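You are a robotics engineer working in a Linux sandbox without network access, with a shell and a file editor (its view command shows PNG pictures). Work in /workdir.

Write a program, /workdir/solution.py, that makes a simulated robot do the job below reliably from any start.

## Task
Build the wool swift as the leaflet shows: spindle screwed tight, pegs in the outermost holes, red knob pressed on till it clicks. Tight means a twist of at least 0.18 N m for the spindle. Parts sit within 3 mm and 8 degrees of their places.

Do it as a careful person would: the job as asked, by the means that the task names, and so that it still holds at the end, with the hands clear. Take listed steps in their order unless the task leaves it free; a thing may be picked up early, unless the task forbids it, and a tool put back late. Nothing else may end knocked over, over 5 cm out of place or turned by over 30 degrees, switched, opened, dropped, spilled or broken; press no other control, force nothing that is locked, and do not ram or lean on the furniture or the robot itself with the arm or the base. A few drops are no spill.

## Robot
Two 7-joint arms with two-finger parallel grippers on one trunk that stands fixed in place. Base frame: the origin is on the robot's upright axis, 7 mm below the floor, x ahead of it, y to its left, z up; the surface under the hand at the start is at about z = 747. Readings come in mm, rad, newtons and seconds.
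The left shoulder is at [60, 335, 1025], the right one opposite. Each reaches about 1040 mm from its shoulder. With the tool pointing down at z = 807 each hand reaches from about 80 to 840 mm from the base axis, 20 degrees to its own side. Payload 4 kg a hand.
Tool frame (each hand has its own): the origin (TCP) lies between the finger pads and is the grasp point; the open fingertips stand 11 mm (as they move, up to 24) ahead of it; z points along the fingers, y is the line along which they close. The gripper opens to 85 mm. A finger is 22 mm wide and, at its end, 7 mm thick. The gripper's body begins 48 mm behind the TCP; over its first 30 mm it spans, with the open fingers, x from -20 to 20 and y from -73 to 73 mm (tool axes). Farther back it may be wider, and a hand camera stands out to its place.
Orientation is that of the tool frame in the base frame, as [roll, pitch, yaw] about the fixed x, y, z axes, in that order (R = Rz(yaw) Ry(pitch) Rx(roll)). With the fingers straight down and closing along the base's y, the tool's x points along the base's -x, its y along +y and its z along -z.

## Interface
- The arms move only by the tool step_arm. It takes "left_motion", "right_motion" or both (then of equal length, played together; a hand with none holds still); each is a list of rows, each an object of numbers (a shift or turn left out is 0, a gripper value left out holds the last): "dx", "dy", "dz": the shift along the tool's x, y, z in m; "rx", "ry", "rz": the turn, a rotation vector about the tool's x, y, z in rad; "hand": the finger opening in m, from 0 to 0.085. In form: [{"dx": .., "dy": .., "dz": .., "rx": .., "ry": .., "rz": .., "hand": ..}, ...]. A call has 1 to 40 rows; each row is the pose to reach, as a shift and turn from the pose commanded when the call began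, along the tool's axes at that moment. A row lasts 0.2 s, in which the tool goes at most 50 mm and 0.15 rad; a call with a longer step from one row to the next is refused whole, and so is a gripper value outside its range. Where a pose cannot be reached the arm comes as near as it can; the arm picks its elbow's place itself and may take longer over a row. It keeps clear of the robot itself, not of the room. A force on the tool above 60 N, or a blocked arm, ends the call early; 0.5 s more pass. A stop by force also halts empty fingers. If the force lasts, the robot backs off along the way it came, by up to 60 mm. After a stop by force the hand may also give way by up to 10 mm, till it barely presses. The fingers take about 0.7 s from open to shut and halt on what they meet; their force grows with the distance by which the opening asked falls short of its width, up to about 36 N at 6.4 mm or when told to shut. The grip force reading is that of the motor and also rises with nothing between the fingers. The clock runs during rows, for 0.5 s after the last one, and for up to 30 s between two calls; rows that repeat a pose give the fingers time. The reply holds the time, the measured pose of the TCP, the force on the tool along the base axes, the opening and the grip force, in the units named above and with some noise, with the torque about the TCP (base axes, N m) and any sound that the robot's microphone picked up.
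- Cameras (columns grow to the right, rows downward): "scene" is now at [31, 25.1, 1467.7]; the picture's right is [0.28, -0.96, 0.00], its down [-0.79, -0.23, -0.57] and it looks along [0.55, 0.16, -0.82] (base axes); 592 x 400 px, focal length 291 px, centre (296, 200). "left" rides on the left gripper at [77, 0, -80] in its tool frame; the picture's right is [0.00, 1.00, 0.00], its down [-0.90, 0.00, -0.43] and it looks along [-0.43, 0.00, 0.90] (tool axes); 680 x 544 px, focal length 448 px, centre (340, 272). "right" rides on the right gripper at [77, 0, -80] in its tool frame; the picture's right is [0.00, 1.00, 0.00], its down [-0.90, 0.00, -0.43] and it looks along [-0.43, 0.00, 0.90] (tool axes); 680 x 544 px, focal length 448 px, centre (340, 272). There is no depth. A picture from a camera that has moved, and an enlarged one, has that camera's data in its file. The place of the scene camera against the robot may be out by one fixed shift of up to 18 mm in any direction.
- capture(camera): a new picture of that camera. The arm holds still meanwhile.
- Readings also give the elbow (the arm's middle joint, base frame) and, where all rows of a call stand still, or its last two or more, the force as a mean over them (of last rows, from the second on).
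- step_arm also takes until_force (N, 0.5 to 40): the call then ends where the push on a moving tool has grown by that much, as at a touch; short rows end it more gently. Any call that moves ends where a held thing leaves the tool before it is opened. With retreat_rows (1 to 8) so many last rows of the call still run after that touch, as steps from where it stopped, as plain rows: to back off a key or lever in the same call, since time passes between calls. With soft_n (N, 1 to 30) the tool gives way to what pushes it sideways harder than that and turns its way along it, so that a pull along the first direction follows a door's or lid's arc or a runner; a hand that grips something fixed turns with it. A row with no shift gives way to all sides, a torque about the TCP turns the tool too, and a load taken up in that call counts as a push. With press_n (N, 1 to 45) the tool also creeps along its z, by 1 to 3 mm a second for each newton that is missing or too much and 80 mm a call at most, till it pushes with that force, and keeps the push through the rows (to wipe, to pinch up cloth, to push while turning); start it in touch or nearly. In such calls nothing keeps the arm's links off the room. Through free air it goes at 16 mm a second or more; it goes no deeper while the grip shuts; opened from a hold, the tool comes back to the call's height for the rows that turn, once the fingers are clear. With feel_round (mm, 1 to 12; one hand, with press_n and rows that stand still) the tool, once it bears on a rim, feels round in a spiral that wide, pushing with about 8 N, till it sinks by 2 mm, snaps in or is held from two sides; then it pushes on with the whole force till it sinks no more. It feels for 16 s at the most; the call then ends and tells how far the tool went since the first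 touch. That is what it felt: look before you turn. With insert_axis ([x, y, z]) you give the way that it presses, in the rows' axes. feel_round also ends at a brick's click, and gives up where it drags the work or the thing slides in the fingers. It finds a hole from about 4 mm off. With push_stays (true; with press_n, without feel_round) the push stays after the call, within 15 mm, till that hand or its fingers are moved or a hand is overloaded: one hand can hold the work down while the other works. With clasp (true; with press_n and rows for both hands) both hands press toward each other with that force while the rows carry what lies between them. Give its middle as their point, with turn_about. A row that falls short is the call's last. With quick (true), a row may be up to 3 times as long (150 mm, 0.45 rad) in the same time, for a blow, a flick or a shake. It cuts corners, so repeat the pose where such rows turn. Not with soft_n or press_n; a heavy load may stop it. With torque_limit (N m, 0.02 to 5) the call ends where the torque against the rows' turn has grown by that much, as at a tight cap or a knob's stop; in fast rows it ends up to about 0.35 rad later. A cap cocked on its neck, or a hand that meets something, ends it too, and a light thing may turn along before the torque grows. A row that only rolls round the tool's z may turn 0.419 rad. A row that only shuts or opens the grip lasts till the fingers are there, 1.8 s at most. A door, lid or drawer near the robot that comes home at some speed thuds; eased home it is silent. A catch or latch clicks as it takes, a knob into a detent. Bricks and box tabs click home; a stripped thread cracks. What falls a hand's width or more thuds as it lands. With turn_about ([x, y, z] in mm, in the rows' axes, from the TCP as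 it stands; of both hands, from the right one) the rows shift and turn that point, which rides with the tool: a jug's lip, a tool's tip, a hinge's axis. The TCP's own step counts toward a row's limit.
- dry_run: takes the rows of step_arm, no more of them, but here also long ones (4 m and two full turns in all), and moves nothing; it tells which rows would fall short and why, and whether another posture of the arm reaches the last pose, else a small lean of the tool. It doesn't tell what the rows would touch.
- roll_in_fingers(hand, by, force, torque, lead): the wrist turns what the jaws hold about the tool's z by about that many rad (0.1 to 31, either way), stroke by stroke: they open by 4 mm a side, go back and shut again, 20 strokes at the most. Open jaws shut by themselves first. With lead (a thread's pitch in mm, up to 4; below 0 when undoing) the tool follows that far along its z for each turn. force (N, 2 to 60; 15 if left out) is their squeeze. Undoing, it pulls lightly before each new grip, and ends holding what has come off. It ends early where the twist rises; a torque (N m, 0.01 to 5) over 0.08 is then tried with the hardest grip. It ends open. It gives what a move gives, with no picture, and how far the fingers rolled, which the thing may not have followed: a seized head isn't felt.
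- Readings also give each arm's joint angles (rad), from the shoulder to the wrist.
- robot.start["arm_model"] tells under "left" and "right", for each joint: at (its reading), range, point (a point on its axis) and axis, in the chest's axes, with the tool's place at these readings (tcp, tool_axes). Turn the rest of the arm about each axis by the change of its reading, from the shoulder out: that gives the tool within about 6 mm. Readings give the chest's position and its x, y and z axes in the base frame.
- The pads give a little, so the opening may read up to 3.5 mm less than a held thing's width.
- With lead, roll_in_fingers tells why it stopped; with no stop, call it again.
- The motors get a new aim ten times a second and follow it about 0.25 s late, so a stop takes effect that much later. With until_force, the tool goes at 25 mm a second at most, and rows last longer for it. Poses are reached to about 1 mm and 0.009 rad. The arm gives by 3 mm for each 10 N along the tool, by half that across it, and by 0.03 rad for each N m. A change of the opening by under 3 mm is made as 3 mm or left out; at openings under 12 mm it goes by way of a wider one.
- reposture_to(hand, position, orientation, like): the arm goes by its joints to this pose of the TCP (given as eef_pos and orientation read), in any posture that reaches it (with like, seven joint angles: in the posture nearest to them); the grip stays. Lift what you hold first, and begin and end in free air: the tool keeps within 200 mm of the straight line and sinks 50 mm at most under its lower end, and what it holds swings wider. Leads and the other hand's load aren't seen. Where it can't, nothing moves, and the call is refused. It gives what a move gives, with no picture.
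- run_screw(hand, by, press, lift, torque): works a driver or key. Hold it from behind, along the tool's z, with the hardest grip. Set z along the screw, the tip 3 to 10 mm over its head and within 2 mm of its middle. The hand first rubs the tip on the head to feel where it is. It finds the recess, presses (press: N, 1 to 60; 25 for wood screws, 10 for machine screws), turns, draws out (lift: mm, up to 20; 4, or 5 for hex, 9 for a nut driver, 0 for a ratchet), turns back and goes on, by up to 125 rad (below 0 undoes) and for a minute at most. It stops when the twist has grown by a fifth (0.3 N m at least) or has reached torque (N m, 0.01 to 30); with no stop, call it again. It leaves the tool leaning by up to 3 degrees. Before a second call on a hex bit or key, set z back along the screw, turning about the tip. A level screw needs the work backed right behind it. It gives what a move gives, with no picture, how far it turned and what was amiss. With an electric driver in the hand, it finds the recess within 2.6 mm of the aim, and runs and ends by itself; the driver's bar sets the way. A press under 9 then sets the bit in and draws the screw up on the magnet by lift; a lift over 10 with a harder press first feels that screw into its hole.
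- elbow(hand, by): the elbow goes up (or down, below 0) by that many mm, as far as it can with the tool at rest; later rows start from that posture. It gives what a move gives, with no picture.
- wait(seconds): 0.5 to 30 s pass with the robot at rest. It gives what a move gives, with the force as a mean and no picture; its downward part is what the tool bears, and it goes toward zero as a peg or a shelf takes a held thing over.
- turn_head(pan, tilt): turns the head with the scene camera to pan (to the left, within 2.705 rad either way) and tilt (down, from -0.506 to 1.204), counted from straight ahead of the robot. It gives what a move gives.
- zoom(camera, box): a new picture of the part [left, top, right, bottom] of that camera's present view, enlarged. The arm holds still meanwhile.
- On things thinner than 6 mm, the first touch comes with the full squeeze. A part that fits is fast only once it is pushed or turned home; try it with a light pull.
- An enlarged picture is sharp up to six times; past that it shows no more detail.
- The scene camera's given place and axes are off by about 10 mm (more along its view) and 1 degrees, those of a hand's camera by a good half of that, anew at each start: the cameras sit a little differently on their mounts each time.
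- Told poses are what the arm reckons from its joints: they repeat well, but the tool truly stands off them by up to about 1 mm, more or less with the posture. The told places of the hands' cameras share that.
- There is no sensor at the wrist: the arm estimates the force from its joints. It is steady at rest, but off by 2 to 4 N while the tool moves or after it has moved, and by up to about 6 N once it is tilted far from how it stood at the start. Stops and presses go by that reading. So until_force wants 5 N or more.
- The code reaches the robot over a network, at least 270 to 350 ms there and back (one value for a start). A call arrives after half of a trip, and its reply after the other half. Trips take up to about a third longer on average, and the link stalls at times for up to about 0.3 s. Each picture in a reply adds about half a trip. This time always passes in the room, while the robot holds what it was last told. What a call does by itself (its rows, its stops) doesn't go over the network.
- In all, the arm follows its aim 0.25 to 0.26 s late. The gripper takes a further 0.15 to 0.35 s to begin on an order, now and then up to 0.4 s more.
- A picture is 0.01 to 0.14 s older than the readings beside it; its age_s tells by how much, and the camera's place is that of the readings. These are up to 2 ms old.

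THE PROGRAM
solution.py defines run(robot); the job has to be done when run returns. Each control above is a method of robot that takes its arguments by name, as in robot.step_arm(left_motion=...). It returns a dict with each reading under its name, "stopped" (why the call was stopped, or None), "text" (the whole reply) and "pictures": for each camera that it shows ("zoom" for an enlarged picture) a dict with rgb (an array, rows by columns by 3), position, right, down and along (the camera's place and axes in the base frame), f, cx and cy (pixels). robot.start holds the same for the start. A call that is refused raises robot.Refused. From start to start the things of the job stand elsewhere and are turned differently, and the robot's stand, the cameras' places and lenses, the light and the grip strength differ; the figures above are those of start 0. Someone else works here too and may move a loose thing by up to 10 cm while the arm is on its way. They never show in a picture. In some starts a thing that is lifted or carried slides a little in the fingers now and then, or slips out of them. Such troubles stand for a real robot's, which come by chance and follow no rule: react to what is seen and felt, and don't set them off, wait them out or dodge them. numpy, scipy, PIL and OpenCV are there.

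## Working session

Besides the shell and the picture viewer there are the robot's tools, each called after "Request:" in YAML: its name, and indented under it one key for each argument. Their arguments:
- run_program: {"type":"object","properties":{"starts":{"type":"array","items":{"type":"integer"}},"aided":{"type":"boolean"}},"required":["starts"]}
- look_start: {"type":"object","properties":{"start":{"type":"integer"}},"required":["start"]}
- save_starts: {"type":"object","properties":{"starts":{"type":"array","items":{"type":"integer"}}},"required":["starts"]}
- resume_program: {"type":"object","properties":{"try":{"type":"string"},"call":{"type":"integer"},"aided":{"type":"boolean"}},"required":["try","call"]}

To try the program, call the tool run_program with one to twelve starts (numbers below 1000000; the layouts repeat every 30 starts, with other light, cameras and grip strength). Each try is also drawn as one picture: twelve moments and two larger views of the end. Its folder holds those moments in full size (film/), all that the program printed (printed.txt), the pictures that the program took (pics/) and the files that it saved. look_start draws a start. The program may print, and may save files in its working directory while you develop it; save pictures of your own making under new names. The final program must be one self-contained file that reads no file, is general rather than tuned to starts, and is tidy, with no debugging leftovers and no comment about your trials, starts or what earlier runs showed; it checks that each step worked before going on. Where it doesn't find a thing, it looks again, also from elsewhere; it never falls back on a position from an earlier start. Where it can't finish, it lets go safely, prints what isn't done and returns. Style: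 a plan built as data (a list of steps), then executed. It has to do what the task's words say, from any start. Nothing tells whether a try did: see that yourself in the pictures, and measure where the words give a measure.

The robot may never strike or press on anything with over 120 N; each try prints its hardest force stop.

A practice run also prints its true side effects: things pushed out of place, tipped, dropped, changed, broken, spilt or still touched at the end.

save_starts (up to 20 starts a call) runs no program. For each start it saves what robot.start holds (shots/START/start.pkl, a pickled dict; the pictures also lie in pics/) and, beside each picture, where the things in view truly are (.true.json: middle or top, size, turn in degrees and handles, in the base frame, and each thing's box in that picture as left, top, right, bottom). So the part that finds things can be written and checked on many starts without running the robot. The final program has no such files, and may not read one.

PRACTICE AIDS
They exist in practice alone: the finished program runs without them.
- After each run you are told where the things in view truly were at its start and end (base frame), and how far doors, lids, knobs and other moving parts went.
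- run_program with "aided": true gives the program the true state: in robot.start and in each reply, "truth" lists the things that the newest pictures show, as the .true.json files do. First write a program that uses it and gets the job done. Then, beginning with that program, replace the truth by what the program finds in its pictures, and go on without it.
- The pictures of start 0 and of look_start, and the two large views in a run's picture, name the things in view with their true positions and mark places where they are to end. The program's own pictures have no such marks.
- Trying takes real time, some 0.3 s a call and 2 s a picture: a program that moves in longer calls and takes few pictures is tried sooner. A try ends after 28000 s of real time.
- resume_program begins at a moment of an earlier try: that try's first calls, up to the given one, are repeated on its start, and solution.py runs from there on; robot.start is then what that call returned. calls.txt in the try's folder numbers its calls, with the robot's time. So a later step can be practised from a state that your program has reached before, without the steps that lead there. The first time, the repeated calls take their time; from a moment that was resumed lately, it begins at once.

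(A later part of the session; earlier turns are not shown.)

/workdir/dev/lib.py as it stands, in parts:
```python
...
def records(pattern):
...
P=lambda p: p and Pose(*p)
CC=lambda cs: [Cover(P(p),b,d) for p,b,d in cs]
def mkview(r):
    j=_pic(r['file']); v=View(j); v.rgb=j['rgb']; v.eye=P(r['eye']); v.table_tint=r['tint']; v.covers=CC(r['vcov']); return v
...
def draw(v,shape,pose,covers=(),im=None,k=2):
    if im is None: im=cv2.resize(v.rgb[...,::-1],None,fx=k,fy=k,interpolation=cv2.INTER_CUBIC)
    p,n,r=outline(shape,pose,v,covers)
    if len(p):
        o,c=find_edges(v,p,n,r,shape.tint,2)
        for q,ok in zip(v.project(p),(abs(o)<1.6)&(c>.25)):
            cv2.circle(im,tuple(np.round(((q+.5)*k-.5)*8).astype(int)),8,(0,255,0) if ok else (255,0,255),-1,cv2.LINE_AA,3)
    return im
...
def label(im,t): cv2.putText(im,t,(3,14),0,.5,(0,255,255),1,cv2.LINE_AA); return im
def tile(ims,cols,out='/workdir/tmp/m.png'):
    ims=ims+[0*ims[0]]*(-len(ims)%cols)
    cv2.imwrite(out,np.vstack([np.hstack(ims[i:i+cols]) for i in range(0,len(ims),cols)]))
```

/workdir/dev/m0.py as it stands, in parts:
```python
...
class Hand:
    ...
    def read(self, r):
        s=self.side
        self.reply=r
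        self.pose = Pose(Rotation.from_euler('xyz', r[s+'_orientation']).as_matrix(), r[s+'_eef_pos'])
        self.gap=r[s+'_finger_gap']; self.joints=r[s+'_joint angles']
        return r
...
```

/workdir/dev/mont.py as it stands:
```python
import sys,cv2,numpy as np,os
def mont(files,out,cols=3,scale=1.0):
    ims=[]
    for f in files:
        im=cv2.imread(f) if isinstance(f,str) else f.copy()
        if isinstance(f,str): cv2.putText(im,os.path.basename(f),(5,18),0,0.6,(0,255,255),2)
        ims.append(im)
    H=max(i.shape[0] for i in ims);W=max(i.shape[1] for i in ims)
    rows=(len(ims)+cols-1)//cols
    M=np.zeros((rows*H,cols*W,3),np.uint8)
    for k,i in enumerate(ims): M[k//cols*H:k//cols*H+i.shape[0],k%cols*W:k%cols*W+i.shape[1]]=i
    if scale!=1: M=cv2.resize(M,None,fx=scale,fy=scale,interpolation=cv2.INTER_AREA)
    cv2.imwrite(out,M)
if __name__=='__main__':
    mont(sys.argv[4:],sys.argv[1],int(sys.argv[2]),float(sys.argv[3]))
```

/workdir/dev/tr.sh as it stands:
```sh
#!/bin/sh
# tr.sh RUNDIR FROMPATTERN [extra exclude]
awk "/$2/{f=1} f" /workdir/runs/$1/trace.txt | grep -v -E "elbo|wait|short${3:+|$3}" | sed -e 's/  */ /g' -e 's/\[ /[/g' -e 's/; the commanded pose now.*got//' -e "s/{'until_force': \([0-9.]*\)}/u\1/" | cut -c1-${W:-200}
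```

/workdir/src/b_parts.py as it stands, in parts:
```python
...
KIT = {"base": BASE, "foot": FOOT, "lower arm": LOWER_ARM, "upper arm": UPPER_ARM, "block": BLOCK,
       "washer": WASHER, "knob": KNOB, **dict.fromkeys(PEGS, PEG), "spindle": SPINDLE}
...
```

```bash
cd /workdir && W=150 dev/tr.sh 027_start21 "STEP cross" | grep -m1 -B5 TROUBLE;  W=150 dev/tr.sh 027_start21 "STEP push peg 4" "see (washer|knob|block)|examine (block)" | head -48; ls runs/027_start21/fit* runs/027_start9/fit* | tr '\n' ' ' | sed 's/runs.027_start//g'
```

```text
109 244 see base ok 0.81 [484.8 -30.5 746.2] h14.9 t0.0 d [-0.5 -1.1 -0.1] [0. 0. -0.] ERR [-0.2 -0.5 1.2]
112 253 step l [470.8, 23.5, 772.5] F [0.4, -1.2, 0.3] g 30.1 u7.0 ["stopped in row 18 (left hand): touch"]
113 255 step l [470.6, 23.1, 772.5] F [-0.2, -1.8, 0.1] g 30.1 u7.0 ["stopped in row 2 (left hand): touch"]
113 255 inserted [470.6 23.1 772.5] h-75.1 t4.0 [0.9 -1.2]
119 267 see base FAIL 0.62 [489.1 -28. 746.4] h14.7 t0.0 d [4.3 2.5 0.3] [0. 0. -0.1] ERR [3.1 2. 1.4]
119 267 TROUBLE the foot is not seen in its place
414 1051 STEP push peg 4 into an outermost hole cpu 50
420 1065 see lower arm ok 0.99 [487.1 -29.5 812.3] h-30.2 t0.0 d [-0.2 -0.2 0. ] [0. 0. 0.7] ERR [0.1 -0.5 0.3]
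425 1077 step l [370.7, 37.6, 834.1] F [-0.4, -1.0, 1.7] g 52.5 u8 
427 1080 step l [370.6, 38.6, 834.0] F [0.4, -0.4, 0.9] g 30.1 
429 1086 pick peg 4
433 1094 see peg 4 ok 0.85 [433.7 -346.8 752.2] h-61.4 t0.4 d [-0.2 0. -0. ] [0.2 1.4 0. ] ERR [0.8 -0.2 1.2]
436 1102 step r [433.5, -347.9, 820.4] F [0.7, 0.3, 0.5] g 36.8 u8 
439 1106 step r [433.7, -347.6, 820.5] F [0.8, -1.3, -0.3] g 15.4 
440 1108 picked right [433.2 -347.7 850.8] h-1.2 t0.6 twist 22/2
440 1108 insert peg 4
443 1112 see peg 4 HELD ok 0.80 [361.9 -186.3 836.8] h-75.9 t0.3 d [-5.1 0.1 11.4] [-0. -0.1 -0. ] ERR [-3.8 1.5 -10.2]
443 1112 see lower arm ok 1.00 [487.9 -27.8 812.3] h-121.4 t0.4 d [0.7 1.8 0. ] [-0.3 0.2 -0.4] ERR [0.9 0.3 0.3]
447 1122 step r [383.2, -208.0, 894.2] F [-0.2, -3.1, 8.3] g 14.7 u12 
448 1125 step r [383.1, -207.6, 889.2] F [-1.7, -2.6, 12.5] g 14.7 {'press_n': 14} 
448 1125 inserted [383.1 -207.6 889.2] h-16.3 t0.3 [0.6 -6.2]
454 1137 see lower arm ok 0.86 [488. -28.2 812.3] h-121.3 t0.4 d [0.1 -0.5 -0. ] [0. -0. 0.1] ERR [0. -0.2 0.3]
454 1137 see peg 4 FAIL 0.00 [379. -207.7 823.2] h-76.4 t0.0 d [-0. 0. 7.5] [0. -0. 0.] 
454 1137 TROUBLE the peg 4 is not seen in its place
463 1154 see peg 4 FAIL 0.00 [379. -207.7 815.7] h-76.4 t0.0 d [0. 0. 0.] [0. -0. 0.] 
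465 1158 examine peg 4 [379. -207.7 766.2] True [357.6 -199.2 755.3] h-119.6 t89.7 ERR [-0.1 -0.5 1. ] yaw -120 tilt 90
471 1180 repo r [460.0, -509.7, 1016.5] F [0.9, -0.4, 0.6] g 84.8 {'hand': 'right', 'position': [460.0, -510.0, 1017.0], 'like': [-0.4, 0.35, 0.0, 1.5
474 1185 see base ok 0.99 [487. -27.3 746.2] h13.5 t0.0 d [3.3 4.7 0.3] [0. 0. -0.4] ERR [0. 0.7 1.2]
474 1185 examine base [483.7 -31.9 766.2] True [487. -27.3 746.2] h13.5 t0.0 ERR [0. 0.7 1.2] yaw -167 tilt 0
481 1200 see lower arm ok 0.94 [487.1 -29.1 812.5] h-121.3 t0.7 d [-4.3 -5.5 -0.1] [-0.3 0.2 0.4] ERR [0.1 -1. 0.5]
484 1209 step l [557.0, 86.7, 831.5] F [-0.8, -1.1, -0.5] g 52.5 u8 
485 1212 step l [556.9, 86.8, 832.3] F [-0.9, -1.2, -0.5] g 30.1 
486 1213 pick peg 4
490 1221 see peg 4 ok 0.82 [357.8 -199.2 755.9] h-119.7 t89.6 d [0.2 -0. 0.6] [-0.1 -0.1 -0.1] ERR [0.2 -0.4 1.5]
492 1228 step r [306.0, -168.8, 772.5] F [0.3, -0.8, -0.5] g 35.8 u8 
497 1235 step r [305.2, -169.1, 771.6] F [0.1, -0.7, -0.6] g 13.4 
498 1237 picked right [305. -169. 801.6] h-29.9 t0.1 twist -41/-65
498 1237 insert peg 4
501 1244 see peg 4 HELD ok 0.94 [377.5 -338.3 850.5] h178.6 t0.9 d [0.5 0. 0.1] [-0. 0.4 0. ] ERR [-0.2 -0.4 -0.5]
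501 1244 see lower arm ok 0.86 [484.7 -34.9 812.1] h-120.7 t0.2 d [-2.4 -5.9 -0.4] [0.4 -0.2 0.8] ERR [-2.3 -7.9 0.1]
507 1256 step r [377.4, -232.6, 877.5] F [1.2, 0.7, -1.3] g 13.4 u12 ["stopped in row 16 (right hand): touch"]
508 1258 step r [377.0, -232.4, 874.1] F [-0.1, 0.0, 6.1] g 13.4 u12 
509 1261 step r [377.1, -231.7, 867.5] F [-0.9, -1.6, 11.6] g 13.4 {'press_n': 14} ['heard: pop']
509 1261 inserted [377.1 -231.7 867.5] h70.4 t89.3 [1.2 -7.8]
514 1272 see lower arm ok 0.58 [483.8 -34.4 812.1] h-120.6 t0.2 d [-0.9 0.6 0. ] [0. -0. 0.1] ERR [-3.2 -6.3 -0.9]
514 1272 see peg 4 FAIL 0.00 [376.9 -215.1 822.3] h179.3 t0.0 d [-0. 0. 7.5] [-0. -0. 0.] 
514 1272 TROUBLE the peg 4 is not seen in its place
521 1287 see peg 4 FAIL 0.00 [376.9 -215.1 814.8] h179.3 t0.0 d [0. 0. 0.] [-0. -0. 0.] 
523 1290 examine peg 4 [376.9 -215.1 766.2] True [409.5 -285.5 754.9] h150.8 t89.9 ERR [0.9 -0.6 0.9] yaw 151 tilt 90
526 1295 see base ok 0.97 [487.5 -27.1 746.2] h13.5 t0.0 d [0.5 0.2 -0. ] [0. 0. -0.] ERR [0.5 0.9 1.2]
526 1295 examine base [487. -27.3 766.2] True [487.5 -27.1 746.2] h13.5 t0.0 ERR [0.5 0.9 1.2] yaw -167 tilt 0
537 1320 see lower arm ok 1.00 [486. -29.9 812.2] h-122.0 t0.1 d [1.8 4.3 0.1] [0.3 -0.2 -1.4] ERR [-1. -1.9 0.2]
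540 1329 step l [557.9, 84.3, 833.4] F [-0.6, -0.5, 0.6] g 52.5 u8 
541 1331 step l [558.0, 84.3, 833.7] F [-0.3, -0.9, 0.8] g 30.1 
21/fit_075_base.jpg 21/fit_091_base.jpg 21/fit_100_foot.jpg 21/fit_119_base.jpg 21/fit_155_spindle.jpg 21/fit_179_foot.jpg 21/fit_203_foot.jpg 21/fit_203_washer.jpg 21/fit_454_peg4.jpg 21/fit_463_peg4.jpg 21/fit_514_lowerarm.jpg 21/fit_514_peg4.jpg 21/fit_521_peg4.jpg 9/fit_070_base.jpg 9/fit_087_base.jpg 9/fit_130_spindle.jpg 9/fit_154_spindle.jpg 9/fit_187_base.jpg 9/fit_229_base.jpg 9/fit_229_foot.jpg 9/fit_229_spindle.jpg 9/fit_254_base.jpg 9/fit_260_spindle.jpg 
```

```bash
cd /workdir && cat > dev/show.py <<'E'
"""show.py RUN:CALL:NAME ... : draws the recorded fit (pose) of these checks"""
exec(open('/workdir/dev/lib.py').read())
ims=[]
for a in sys.argv[1:]:
    run,n,name,*opt=a.split(':')
    r=[r for r in records(run) if r['n']==int(n) and r['name'].startswith(name)][0]
    v=mkview(r); ims.append(label(draw(v,KIT[r['name']],P(r['guess' if opt else 'pose']),CC(r['covers']),k=0.9),a+' %.2f'%r['support']))
tile(ims,min(3,len(ims)))
E
python dev/show.py 027_start9:187:base 027_start9:229:foot 027_start21:119:base 027_start21:443:peg:g 027_start21:501:lower 027_start21:514:lower
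```

```text
(no output)
```

View /workdir/tmp/m.png

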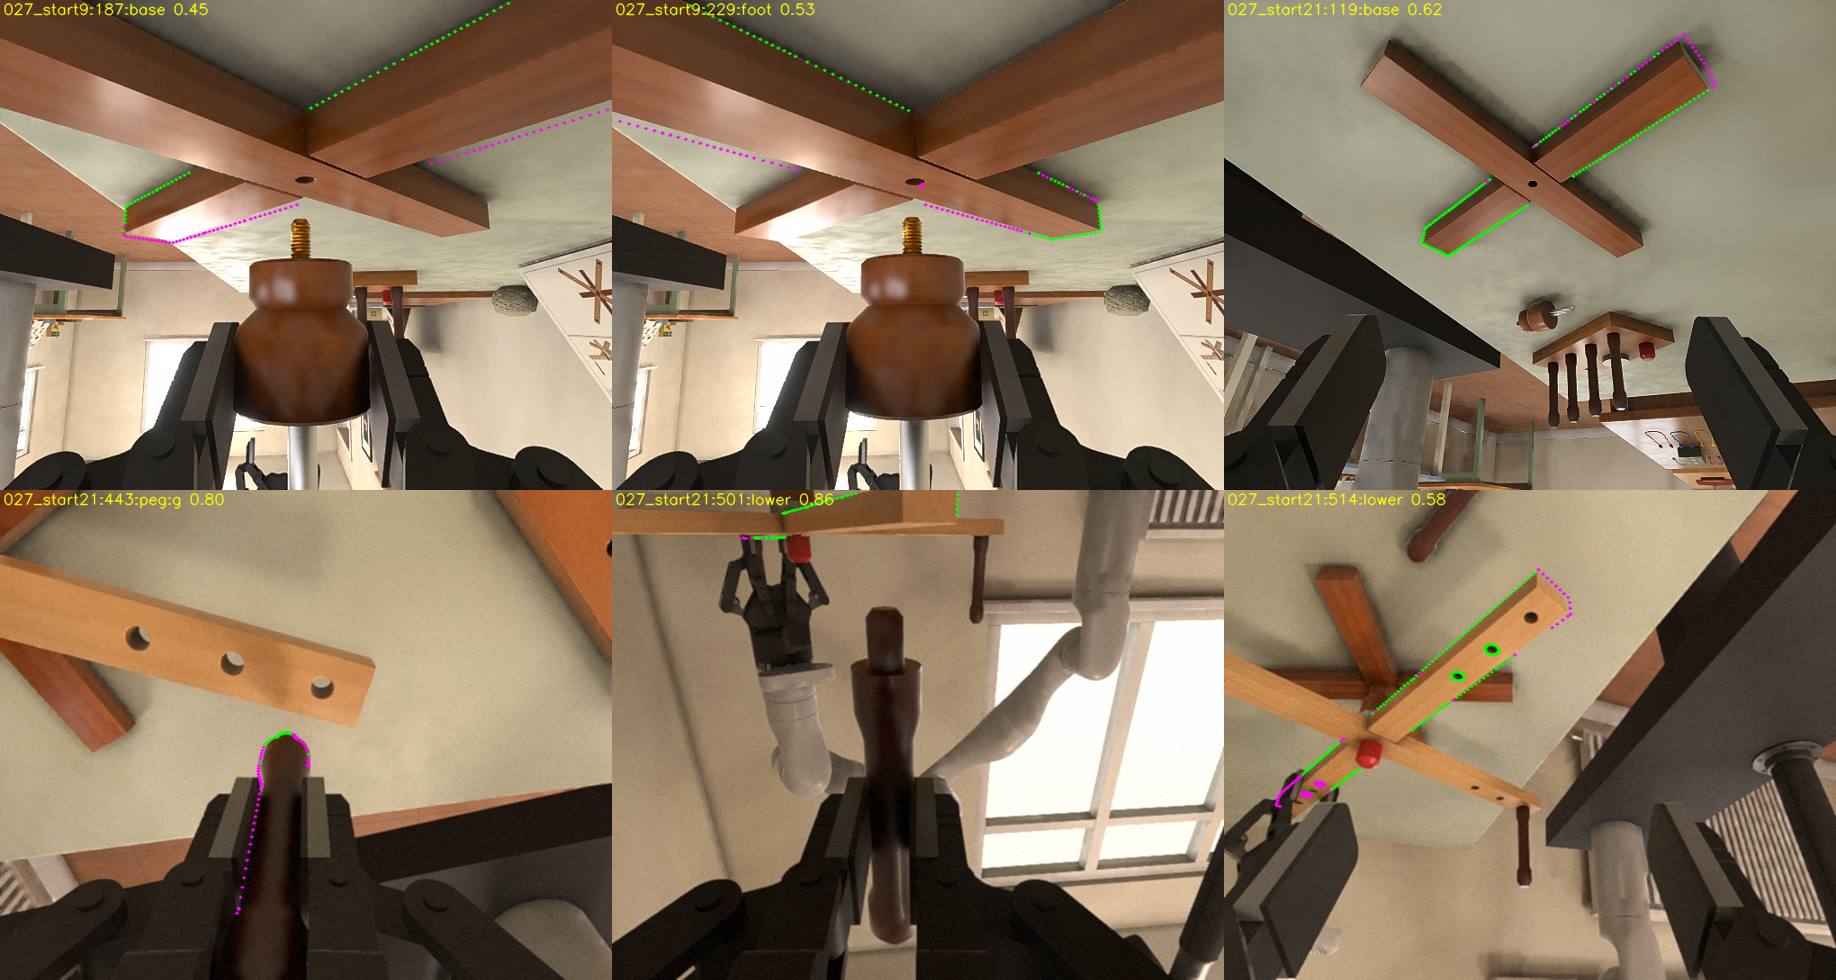

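```bash
cd /workdir && ls && wc -l src/*.py dev/*.py && cat src/a_geometry.py src/b_parts.py
```

```text
dev
pics
runs
shots
solution.py
src
start0
tmp
   142 src/a_geometry.py
   110 src/b_parts.py
   303 src/c_vision.py
   175 src/d_hand.py
   240 src/e_bench.py
   181 src/f_handling.py
   359 src/g_build.py
    22 dev/ed.py
    42 dev/lib.py
    13 dev/lint.py
    81 dev/m0.py
    15 dev/mont.py
    93 dev/plan.py
     8 dev/show.py
    94 dev/suffix.py
    11 dev/truth.py
    39 dev/x0.py
    60 dev/x1.py
  1988 total
"""Builds the wool swift in the leaflet's order. Lengths are in mm, angles in degrees."""
import copy
import itertools
from contextlib import suppress
from dataclasses import dataclass

import cv2
import numpy as np
from scipy import ndimage
from scipy.spatial import KDTree
from scipy.spatial.transform import Rotation

# ---------------------------------------------------------------- geometry

UP = np.array([0.0, 0.0, 1.0])


class Trouble(Exception):
    """Something did not go as planned; the step may be tried again."""


class NoWay(Trouble):
    """No pose or path within reach and clear of everything was found."""


class Pose:
    """A rigid placement: axes R and origin p."""

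    def __init__(self, R=None, p=(0, 0, 0)):
        self.R = np.eye(3) if R is None else np.asarray(R, float)
        self.p = np.asarray(p, float)

    def __matmul__(self, other):
        if isinstance(other, Pose):
            return Pose(self.R @ other.R, self.R @ other.p + self.p)
        return np.asarray(other, float) @ self.R.T + self.p

    x = property(lambda self: self.R[:, 0])
    y = property(lambda self: self.R[:, 1])
    z = property(lambda self: self.R[:, 2])
    inv = property(lambda self: Pose(self.R.T, -self.R.T @ self.p))
    heading = property(lambda self: bearing(self.x))
    tilt = property(lambda self: angle_between(self.z, UP))

    def shifted(self, by):
        return Pose(self.R, self.p + by)

    def raised(self, by):
        return self.shifted(by * UP)

    def spun(self, angle):
        return self @ level((0, 0, 0), angle)

    def nudged(self, change):
        """Shifted (mm) and turned (rad) by six numbers, in its own axes."""
        return self @ Pose(turn(change[3:]), change[:3])


def turn(vector):
    return cv2.Rodrigues(np.array(vector, float))[0]


def turn_vector(R):
    return Rotation.from_matrix(R).as_rotvec()


def norm(v):
    return np.linalg.norm(v, axis=-1)


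def unit(v):
    return v / np.maximum(norm(v), 1e-9)[..., None]


def towards(heading):
    a = np.radians(heading)
    return np.stack([np.cos(a), np.sin(a), 0 * a], -1)


def bearing(v):
    return np.degrees(np.arctan2(v[1], v[0]))


def wrap(angle, period=360):
    return (angle + period / 2) % period - period / 2


def angle_between(a, b):
    return np.degrees(np.arccos(np.clip(unit(a) @ unit(b), -1, 1)))


def swing(a, b):
    """The least turn that takes direction a to direction b, as a vector."""
    return unit(np.cross(a, b)) * np.radians(angle_between(a, b))


def level(p, heading=0.0):
    return Pose(turn(UP * np.radians(heading)), p)


def pointing_down(p, heading, lean=0.0):
    """A tool pose with the camera's side towards heading; a positive lean raises the camera."""
    return level(p, heading) @ Pose(np.diag([1.0, -1, -1]) @ turn([0, np.radians(lean), 0]))


def blend(a, b, step, laps=0):
    """Poses on the straight way from a to b, at most a step apart, with so many extra turns about their z."""
    tip = swing(a.z, b.z)
    rest = a.R.T @ turn(tip).T @ b.R
    roll = np.arctan2(rest[1, 0], rest[0, 0]) + 2 * np.pi * laps
    count = int(max(norm(b.p - a.p) / step, np.hypot(norm(tip), roll) / np.clip(step / 300, 0.05, 0.13))) + 1
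    return [Pose(turn(tip * s) @ a.R @ turn(UP * roll * s), a.p + s * (b.p - a.p))
            for s in np.arange(1, count + 1) / count]


def box_distance(points, boxes):
    """Signed distance of each point to the nearest of the boxes, given as (low, high) corners."""
    out = np.maximum(boxes[:, 0] - points[:, None], points[:, None] - boxes[:, 1])
    return (norm(np.maximum(out, 0)) + np.minimum(out.max(-1), 0)).min(1)


def box_corners(boxes):
    return np.array([c for box in boxes for c in itertools.product(*box.T)])


@dataclass
class Cover:
    """Boxes that hide what is behind them; with an endless depth, also what is in front of them."""
    pose: Pose
    boxes: np.ndarray
    depth: float = 0.995

    def hides(self, eye, points):
        eye = self.pose.inv @ eye
        ray = (self.pose.inv @ points - eye + 1e-9)[:, None]
        a, b = (self.boxes[:, 0] - eye) / ray, (self.boxes[:, 1] - eye) / ray
        enter, leave = np.minimum(a, b).max(-1), np.maximum(a, b).min(-1)
        return ((enter < leave) & (enter > 0) & (enter < self.depth)).any(1)


def grown(boxes, by):
    return boxes + np.array([[-by], [by]])


# ---------------------------------------------------------------- the kit

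# Redness, yellowness and brightness beside the table's, then how far each of them strays.
DARK_WOOD = np.array([[0.45, 0.28, -0.65], [0.16, 0.35, 1.2]])
LIGHT_WOOD = np.array([[0.27, 0.27, -0.28], [0.08, 0.15, 0.8]])
BLOCK_WOOD = np.array([[0.41, 0.38, -0.55], [0.14, 0.25, 1.2]])
PEG_WOOD = np.array([[0.38, 0.12, -1.25], [0.22, 0.20, 0.4]])
WHITE = np.array([[0.04, 0.00, 0.15], [0.06, 0.10, 0.3]])
RED = np.array([[1.10, -0.06, -0.80], [0.33, 0.25, 1.0]])
BLACK = np.array([[0.02, -0.05, -1.40], [0.20, 0.30, 0.4]])
BARE_TABLE = np.array([[-0.01, 0.00, -0.10], [0.04, 0.09, 0.8]])
HOLE_STRAY = np.array([0.15, 0.25, 0.3])
TINT_AXES = np.array([[1, -1, 0], [0, 1, -1], [1 / 3, 1 / 3, 1 / 3]]).T

OUTER_HOLE = 210.0
ANY_HEADING = range(0, 360, 15)
QUARTERS = np.arange(0, 360, 90)


@dataclass(eq=False)
class Shape:
    """A part's form, with its origin under its middle and z up as it is fitted."""
    pieces: list                # convex pieces, each as its corners
    tint: np.ndarray
    rims: list = ()             # the rims of its holes
    faint: list = ()            # more pieces, too faint to look for
    is_round: bool = False
    notch_up: bool = None
    rests: tuple = (0,)         # the rolls about its x in which it may lie on the table
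    pinch: tuple = None         # the height and width where it is gripped, and how far the fingertips pass that

    def __post_init__(self):
        pieces = [*self.pieces, *self.faint]
        self.corners = np.vstack(pieces)
        self.boxes = np.array([(piece.min(0), piece.max(0)) for piece in pieces])
        self.size = np.ptp(self.corners, axis=0)
        self.middle = UP * self.size[2] / 2
        if self.is_round:
            self.skin = np.vstack([np.vstack(spaced(*np.split(piece[::2], 2))) for piece in pieces])
        else:
            self.skin = np.array([p for box in self.boxes for p in itertools.product(*map(spaced, *box))])

    def resting(self, roll):
        """The pose in which it lies, rolled so far about its x, with its middle over the origin."""
        pose = Pose(turn([np.radians(roll), 0, 0])) @ Pose(p=-self.middle)
        return pose.raised(-(pose @ self.corners)[:, 2].min())


def spaced(a, b):
    return np.linspace(a, b, int(np.max(abs(b - a)) / 10) + 2)


def ring(z, radius, x=0.0):
    return radius * towards(np.arange(32) * 360 / 32) + (x, 0, z)


def turned(*profile):
    """The pieces of a lathe-turned form, given by (height, radius) pairs."""
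    return [np.vstack([ring(*a), ring(*b)]) for a, b in itertools.pairwise(profile) if b[0] > a[0]]


def slab(x0, x1, width, z0, z1):
    return box_corners(np.array([[(x0, -width / 2, z0), (x1, width / 2, z1)]], float))


def bar(length, height, tint, notch_up, bore, peg_holes=()):
    cuts = np.linspace(15.5, length / 2, 4)
    pieces = [slab(side * a, side * b, 30, 0, height) for a, b in itertools.pairwise(cuts) for side in (1, -1)]
    low, high = (0, height / 2) if notch_up else (height / 2, height)
    rims = [ring(high, bore / 2)] + [ring(height, 4.9, side * x) for x in peg_holes for side in (1, -1)]
    return Shape(pieces + [slab(-15.5, 15.5, 30, low, high)], tint, rims, notch_up=notch_up,
                 pinch=(height / 2, 30, height / 2 - 2))


BASE = bar(270, 18, DARK_WOOD, True, 12.0)
FOOT = bar(270, 18, DARK_WOOD, False, 6.8)
LOWER_ARM = bar(460, 16, LIGHT_WOOD, True, 8.5, (130, 170, OUTER_HOLE))
UPPER_ARM = bar(460, 16, LIGHT_WOOD, False, 8.5, (130, 170, OUTER_HOLE))
SPINDLE = Shape(turned((0, 2.8), (13, 2.8), (13, 14.8), (23, 14.8), (26, 13), (31, 18.7), (53, 18.7)), DARK_WOOD,
                faint=turned((53, 4), (89, 4)), is_round=True, rests=(90,), pinch=(43, 38, 10))
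WASHER = Shape(turned((0, 21.2), (9, 21.2)), WHITE, [ring(9, 4.25)], is_round=True, pinch=(4.5, 42, 3.5))
KNOB = Shape(turned((0, 11.2), (17, 11.2), (22, 7.3)), RED, [ring(0, 4.2)],
             is_round=True, rests=(0, 90, 180), pinch=(11, 22, 7))
PEG = Shape(turned((0, 3), (2, 4.5), (14, 4.5), (14, 9), (26, 9), (34, 7), (88, 7), (96, 9), (106, 9), (112, 5.5)),
            PEG_WOOD, is_round=True, rests=(90,), pinch=(60, 14, 16))
BLOCK = Shape([slab(-60, 60, 200, 0, 20)], BLOCK_WOOD)

PEGS = [f"peg {k + 1}" for k in range(4)]
KIT = {"base": BASE, "foot": FOOT, "lower arm": LOWER_ARM, "upper arm": UPPER_ARM, "block": BLOCK,
       "washer": WASHER, "knob": KNOB, **dict.fromkeys(PEGS, PEG), "spindle": SPINDLE}
PLACES_ON_BLOCK = {"washer": (31, 5, 20), "knob": (31, 72, 20),
                   **{name: (-34, y, 6) for name, y in zip(PEGS, (-75, -25, 25, 75))}}


@dataclass(eq=False)
class Part:
    """A part and where it is: on its carrier (a hand or another part), or else in the room."""
    name: str
    shape: Shape
    place: Pose = None
    carrier: object = None

    pose = property(lambda self: self.carrier.pose @ self.place if self.carrier else self.place)
    middle = property(lambda self: self.pose @ self.shape.middle)
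    skin = property(lambda self: self.pose @ self.shape.skin)

    def put(self, pose, carrier=None):
        self.place, self.carrier = carrier.pose.inv @ pose if carrier else pose, carrier
```

```bash
cd /workdir && cat src/c_vision.py
```

```text
# ---------------------------------------------------------------- seeing

FOUND = 0.7         # the share of an outline that has to lie on a picture's edges
STILL_THERE = 0.45  # the same, for a thing that is seen where it should be
EDGE_BIAS = 0.3     # pixels by which outlines look shrunk


class View:
    """A picture and its camera."""

    def __init__(self, picture):
        axes = np.column_stack([picture[k] for k in ("right", "down", "along")])
        self.eye = Pose(Rotation.from_matrix(axes).as_matrix(), picture["position"])
        self.f, self.centre = picture["f"], np.array([picture["cx"], picture["cy"]]) - 0.5
        self.image = cv2.GaussianBlur(np.asarray(picture["rgb"], np.float32) ** 1.5, (0, 0), 0.7) + 1
        self.size = np.array(self.image.shape[1::-1])
        self.table_tint, self.covers = 0.0, []

    def project(self, points):
        local = self.eye.inv @ points
        return self.f * local[..., :2] / np.maximum(local[..., 2:], 1e-3) + self.centre

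    def faces(self, points):
        return ((points - self.eye.p) @ self.eye.z).min() > 15

    def shows(self, points, covers=()):
        """Which points are in the picture and not hidden."""
        pixels = self.project(points)
        seen = ((pixels > 3) & (pixels < self.size - 4)).all(-1)
        for cover in [*self.covers, *covers]:
            seen[seen] = ~cover.hides(self.eye.p, points[seen])
        return seen

    def share_shown(self, points, centre, covers):
        """The share of the points that is seen, where those near the centre count most."""
        return np.average(self.shows(points, covers), weights=(norm(points - centre) + 10) ** -2)

    def light(self, pixels):
        return cv2.remap(self.image, np.clip(pixels, -1, 9999).astype(np.float32), None, cv2.INTER_LINEAR,
                         borderMode=cv2.BORDER_REPLICATE)

    def tints(self, pixels):
        """Redness, yellowness and brightness beside the table's, at a table of pixels."""
        return tints_of(self.light(pixels)) - self.table_tint

    def greenest_tint(self):
        """The tint of the table, which is the least red of the bright things."""
        tints = tints_of(cv2.blur(self.image, (7, 7))[::7, ::7].reshape(-1, 3))
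        tints = tints[tints[:, 2] > np.percentile(tints[:, 2], 90) - 0.5]
        return np.median(tints[tints[:, 0] < np.percentile(tints[:, 0], 10) + 0.025], 0)


def tints_of(light):
    return np.log(light ** (2 / 3) + 10) @ TINT_AXES


def unlikeness(tints, model):
    return norm((tints - model[0]) / model[1])


def likeness(tints, model):
    return 1 / (1 + (unlikeness(tints, model) / 2.1) ** 8)


def along_loop(loop, pixels, spacing):
    """Evenly spaced points of a closed loop, with its outward normals in the picture."""
    sides = np.roll(pixels, -1, 0) - pixels
    run = np.r_[0, np.cumsum(norm(sides))]
    at = np.arange(spacing / 2, run[-1], spacing)
    k = np.searchsorted(run, at) - 1
    share = (at - run[k]) / (run[k + 1] - run[k])
    normals = unit(sides[k, ::-1] * (1, -1))
    normals *= np.sign(np.sum(normals * (pixels[k] - pixels.mean(0))))
    return loop[k] + share[:, None] * (np.roll(loop, -1, 0)[k] - loop[k]), normals


def outline(shape, pose, view, covers):
    """Points on the visible silhouette and hole rims, normals away from the material, and which are rims."""
    mask = np.zeros(view.size[::-1], np.uint8)
    found = [(np.zeros((0, 3)), np.zeros((0, 2)))]
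    for corners in filter(view.faces, (pose @ piece for piece in shape.pieces)):
        pixels = view.project(corners)
        hull = cv2.convexHull(pixels.astype(np.float32), returnPoints=False)[:, 0]
        cv2.fillConvexPoly(mask, np.round(pixels[hull] * 16).astype(np.int32), 1, shift=4)
        found.append(along_loop(corners[hull], pixels[hull], np.clip(norm(np.ptp(pixels, axis=0)) / 25, 2, 9)))
    edges = sum(len(points) for points, _ in found)
    found += [along_loop(rim, view.project(rim), 2.0) for rim in filter(view.faces, (pose @ r for r in shape.rims))]
    points, normals = map(np.vstack, zip(*found))
    is_rim = np.arange(len(points)) >= edges
    normals[is_rim] *= -1
    x, y = np.clip(np.round(view.project(points) + 2 * normals), 0, view.size - 1).astype(int).T
    keep = mask[y, x] == 0
    keep[is_rim] = view.shows(points[is_rim], [Cover(pose, shape.boxes)])
    keep[keep] = view.shows(points[keep], [*covers, Cover(pose, shape.boxes[len(shape.pieces):], np.inf)])
    return points[keep], normals[keep], is_rim[keep]


def find_edges(view, points, normals, is_rim, tint, reach):
    """How far along each normal the material really ends (pixels), and how clearly (0 to 1)."""
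    pixels, normals = view.project(points)[:, None], normals[:, None]
    stray = np.where(is_rim[:, None], HOLE_STRAY, tint[1])[:, None]
    steps = np.arange(-reach - 3, reach + 4)
    tints = view.tints(pixels + steps[:, None] * normals)
    inner, outer = tints[:, :-6], tints[:, 6:]
    drop = (inner - outer) / HOLE_STRAY
    leaving = np.where(is_rim[:, None], norm(drop) + drop[..., 2], unlikeness(outer, tint) - unlikeness(inner, tint))
    change = norm((tints[:, 4:-2] - tints[:, 2:-4]) / stray)
    clarity = likeness(inner, tint) * np.clip(leaving / 0.7, 0, 1) * change ** 2 / (change ** 2 + 0.25)
    best = np.argmax(clarity * (1 - 0.25 * (steps[3:-3] / reach) ** 2), 1)

    near = (best - reach)[:, None] + np.linspace(-3, 3, 25)
    colours = view.light(pixels + near[..., None] * normals)
    colours = colours / colours.mean(1, keepdims=True) @ TINT_AXES / stray
    colours -= colours[:, -1:]
    material = np.sum(colours * colours[:, :1], -1) / (norm(colours[:, :1]) ** 2 + 1e-6)
    halfway = near[:, 0] + 0.25 * (np.clip(3 * material - 1, 0, 1).sum(1) - 0.5)
    return halfway + EDGE_BIAS, clarity[np.arange(len(best)), best]


def compare(shape, pose, view, covers, frame, reach):
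    """How far the picture's edges lie off the outline, how clear they are, and how the outline would move
    (pixels) if the shape were nudged in the frame's axes or looked a little fatter."""
    points, normals, is_rim = outline(shape, pose, view, covers)
    if len(points) < 10:
        return None
    local = view.eye.inv @ points
    depth = local[:, 2:]
    pull = view.f / depth * np.c_[normals, -np.sum(normals * local[:, :2] / depth, 1)] @ view.eye.R.T @ frame.R
    fatter = np.hypot(1 if shape.is_round else 0.2, 0.2 * view.f / depth)
    slopes = np.c_[pull, np.cross(frame.inv @ points, pull), fatter]
    return *find_edges(view, points, normals, is_rim, shape.tint, reach), slopes


@dataclass
class Match:
    """Where a thing was seen, and which share of its outline agrees with that."""
    pose: Pose = None
    support: float = 0.0


def fit(shape, guess, views, slack, covers=(), frame=None, reach=12):
    """Moves a shape from the guess till its outline lies on the edges in the pictures.

    slack tells how far it may be off along and about the axes of the frame, which is given in the shape's own.
    """
    frame = frame or guess.inv @ level(guess @ shape.middle, guess.heading)
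    spread = np.r_[slack[:3], np.radians(slack[3:]), 1]
    state = np.zeros(7)
    for reach in [max(3, round(reach * 0.7 ** k)) for k in (0, 0, 1, 2, 3, 4, 6, 8)] + [2]:
        pose = guess @ frame.nudged((state * spread)[:6]) @ frame.inv
        found = [compare(shape, pose, view, covers, pose @ frame, reach) for view in views]
        if None in found or min(clarity.mean() for _, clarity, _ in found) < 0.1:
            return Match(guess)
        offsets, clarity, slopes = map(np.concatenate, zip(*found))
        offsets -= state[6] * slopes[:, 6]
        step, scaled = np.zeros(7), slopes * spread
        # Neighbouring points err alike, so many tell little more than a dozen.
        weights = clarity / max(reach, 3) / (1 + clarity.sum() / len(views) / 12)
        for scale in np.maximum(1.0, reach / np.array([1, 1.5, 2, 3])):
            weighed = scaled.T * weights / (1 + ((offsets - scaled @ step) / scale) ** 2) ** 2
            step = np.linalg.solve(weighed @ scaled + np.eye(7), weighed @ offsets - state)
        state += step
    agrees = (abs(offsets) < np.maximum(1.6, 0.5 * norm(slopes[:, :3]))) & (clarity > 0.25)
    shares = [part.mean() for part in np.split(agrees, np.cumsum([len(each[0]) for each in found[:-1]], dtype=int))]
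    # A bar's long edges agree wherever it is slid along them, so a loose x or y needs support of its own.
    ways = unit(slopes[:, :2])[:, spread[:2] > 1] ** 2
    return Match(pose, min([*shares, *(0.15 + agrees @ ways / (ways.sum(0) + 3))]))


def best_match(matches, enough=0.85):
    """The best of the matches; it looks no further once one is good enough."""
    best = Match()
    for match in matches:
        best = max(match, best, key=lambda m: m.support)
        if best.support >= enough:
            break
    return best


def nearby(slack):
    """Shifts to start a fit from, the smallest first."""
    shifts = itertools.product(*[(0, -1.5 * s, 1.5 * s) if s >= 3 else (0,) for s in slack[:3]])
    return sorted(np.array(list(shifts)), key=norm)


def tool_in_picture(view, tool):
    """Where the picture shows the tool, by the black rubber faces of its open fingers."""
    rim = [(11, -26, 0), *((6.7, 7.2, 0) + 4.3 * towards(np.linspace(0, 90, 6)))]
    pad = np.array([(side * x, y, z) for x, z, _ in rim for side in (1, -1) for y in (42.75, 44.35)])
    pads, roots = Shape([pad, pad * (1, -1, 1)], BLACK), np.array([[(-15, -50, -30), (15, 50, -22)]])

    def fit_pads(match):
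        for reach in (30, 10):
            match = fit(pads, match.pose, [view], (5, 5, 5, 1, 1, 1), [Cover(match.pose, roots)], Pose(), reach)
        return match

    return best_match(fit_pads(Match(tool @ Pose(p=shift))) for shift in nearby((4, 4, 4)))


def shows_notch(view, shape, pose):
    """Whether the top of a bar is broken by the dark lines of a notch."""
    x, y = np.meshgrid(np.arange(-40, 40, 0.5), (-9, -7, 7, 9))
    light = view.tints(view.project(pose @ np.dstack([x, y, 0 * x + shape.size[2]])))[..., 2]
    dips = ndimage.uniform_filter1d(ndimage.grey_closing(light, (1, 90)) - light, 4)
    return np.sort(dips[:, 30:130].max(1))[1] > 0.11


def top_view(view, low, high, height, cell):
    """The tints on a level plane, on a grid from low to high (x, y), where they are seen, and the grid."""
    x, y = np.mgrid[low[0]:high[0]:cell, low[1]:high[1]:cell]
    grid = np.dstack([x, y, np.full(x.shape, height)])
    return view.tints(view.project(grid)), view.shows(grid), grid


class Table:
    """The table top as some views show it, and the other things that stand on it, as points to keep off."""
    LOW, HIGH, CELL = np.array([100, -950]), np.array([1300, 1000]), 5.0

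    def __init__(self, views, height, covers=()):
        self.height = height
        bare = other = False
        for view in views:
            tints, seen, grid = top_view(view, self.LOW, self.HIGH, height, self.CELL)
            bare = bare | seen & (unlikeness(cv2.blur(tints, (3, 3)), BARE_TABLE) < 1)
            other = other | view.shows(grid, covers)
        labels, count = ndimage.label(ndimage.binary_opening(bare, iterations=2))
        if not count:
            raise Trouble("the table is not in sight")
        cells = np.argwhere(labels.T == 1 + np.argmax(np.bincount(labels.ravel())[1:])).astype(np.int32)
        top = cv2.fillConvexPoly(np.zeros(bare.shape, np.uint8), cv2.convexHull(cells), 1)
        self.inset = ndimage.distance_transform_edt(top) * self.CELL
        self.bounds = grid[top > 0].min(0), grid[top > 0].max(0)
        other = ndimage.binary_opening(other & ~bare & (self.inset > 20), np.ones((9, 9)))
        # Such a thing may rise as steeply as the leaflet does from its front edge, right up to its sides.
        rise = ndimage.maximum_filter(20 + 2.2 * self.CELL * np.cumsum(other, 0), (3, 25))
        rise, heights = rise * ndimage.maximum_filter(other, (3, 7)), np.arange(10, 300, 20)
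        solid = rise[::3, ::3, None] > heights
        self.clutter = (grid[::3, ::3, None] + heights[:, None] * UP)[solid & ~ndimage.binary_erosion(solid)]

    def settled(self, shape, pose):
        """The pose, made to lie right on the table if it nearly does."""
        flat = level(pose.p, pose.heading) if pose.tilt < 8 else pose
        gap = (flat @ shape.corners)[:, 2].min() - self.height
        return flat.raised(-gap) if gap < 3 else pose

    def bears(self, points, margin=0.0):
        """Which points lie over the table, so far from its edges."""
        cells = np.clip((points[..., :2] - self.LOW) / self.CELL + 0.5, 0, np.array(self.inset.shape) - 1).astype(int)
        return self.inset[cells[..., 0], cells[..., 1]] > margin


def likely_places(shape, rest, view, table, bounds, covers):
    """Level frames on the table in which something of this footprint and colour may be resting."""
    cell = 2.0 if shape.is_round else 3.0
    tints, seen, grid = top_view(view, *bounds, table.height + (rest @ shape.middle)[2], cell)
    like = np.where(seen, likeness(tints, shape.tint), 0.3).astype(np.float32)
    half = int(norm(shape.size) / 2 / cell) + 8
    best, headings = np.zeros(like.shape), np.zeros(like.shape)
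    for heading in range(0, 180, 12 if shape.is_round else 2):
        stamp = np.zeros((2 * half + 1,) * 2, np.uint8)
        for piece in shape.pieces:
            flat = (level((0, 0, 0), heading) @ rest @ piece)[:, 1::-1] / cell + half
            cv2.fillConvexPoly(stamp, cv2.convexHull(np.round(flat * 16).astype(np.int32)), 1, shift=4)
        away = cv2.distanceTransform(1 - stamp, cv2.DIST_L2, 3) * cell
        around = (away > 4) & (away < 14)
        for half_turns in (0, 1) if shape.is_round else (0,):
            score = cv2.filter2D(like, -1, np.rot90(stamp / stamp.sum() - around / around.sum(), 2 * half_turns))
            headings[score > best] = heading + 180 * half_turns
            best = np.maximum(best, score)
    peaks = (best == ndimage.maximum_filter(best, 15)) & (best > 0.2)
    peaks[peaks] = table.bears(grid[peaks]) & view.shows(grid[peaks], covers)
    order = np.argsort(-best[peaks])[:5]
    return [level((x, y, table.height), h) for (x, y, _), h in zip(grid[peaks][order], headings[peaks][order])]


def search(shape, view, table, bounds, covers):
    """Matches of a loose part that lies somewhere on the table in this picture, the best first."""
    matches = []
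    for roll in shape.rests:
        rest = shape.resting(roll)
        slack = (8, 8, 1, 6 if roll == 90 else 0, 0, 15) if shape.is_round else (8, 8, 15, 0, 0, 4)
        for place in likely_places(shape, rest, view, table, bounds, covers):
            for guess in [place.spun(end) @ rest for end in ((0, 180) if roll == 90 else (0,))]:
                match = fit(shape, guess, [view], slack, covers)
                if shape.notch_up is None or shape.notch_up == shows_notch(view, shape, match.pose):
                    matches.append(match)
    return sorted(matches, key=lambda match: -match.support)


def triangulate(shape, sightings, views, covers):
    """The best match in two views of a part that was sighted in the first, and may lie or lean on something."""
    def matches(rise, pitch):
        for pose in sightings:
            middle = pose @ shape.middle
            ray, across = views[0].eye.p - middle, pose.x if shape.is_round else pose.y
            guess = Pose(turn(np.radians(pitch) * across), middle + rise / ray[2] * ray) @ pose.shifted(-middle)
            yield fit(shape, guess, views, (8, 8, 8, 8 if shape.is_round else 1, 8, 10), covers)

    steep = 25 if shape.is_round else 8
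    return best_match(best_match(matches(rise, pitch), enough=1)
                      for pitch in (0, steep, -steep) for rise in (0, 10, -10, 20, 30, 45))
```

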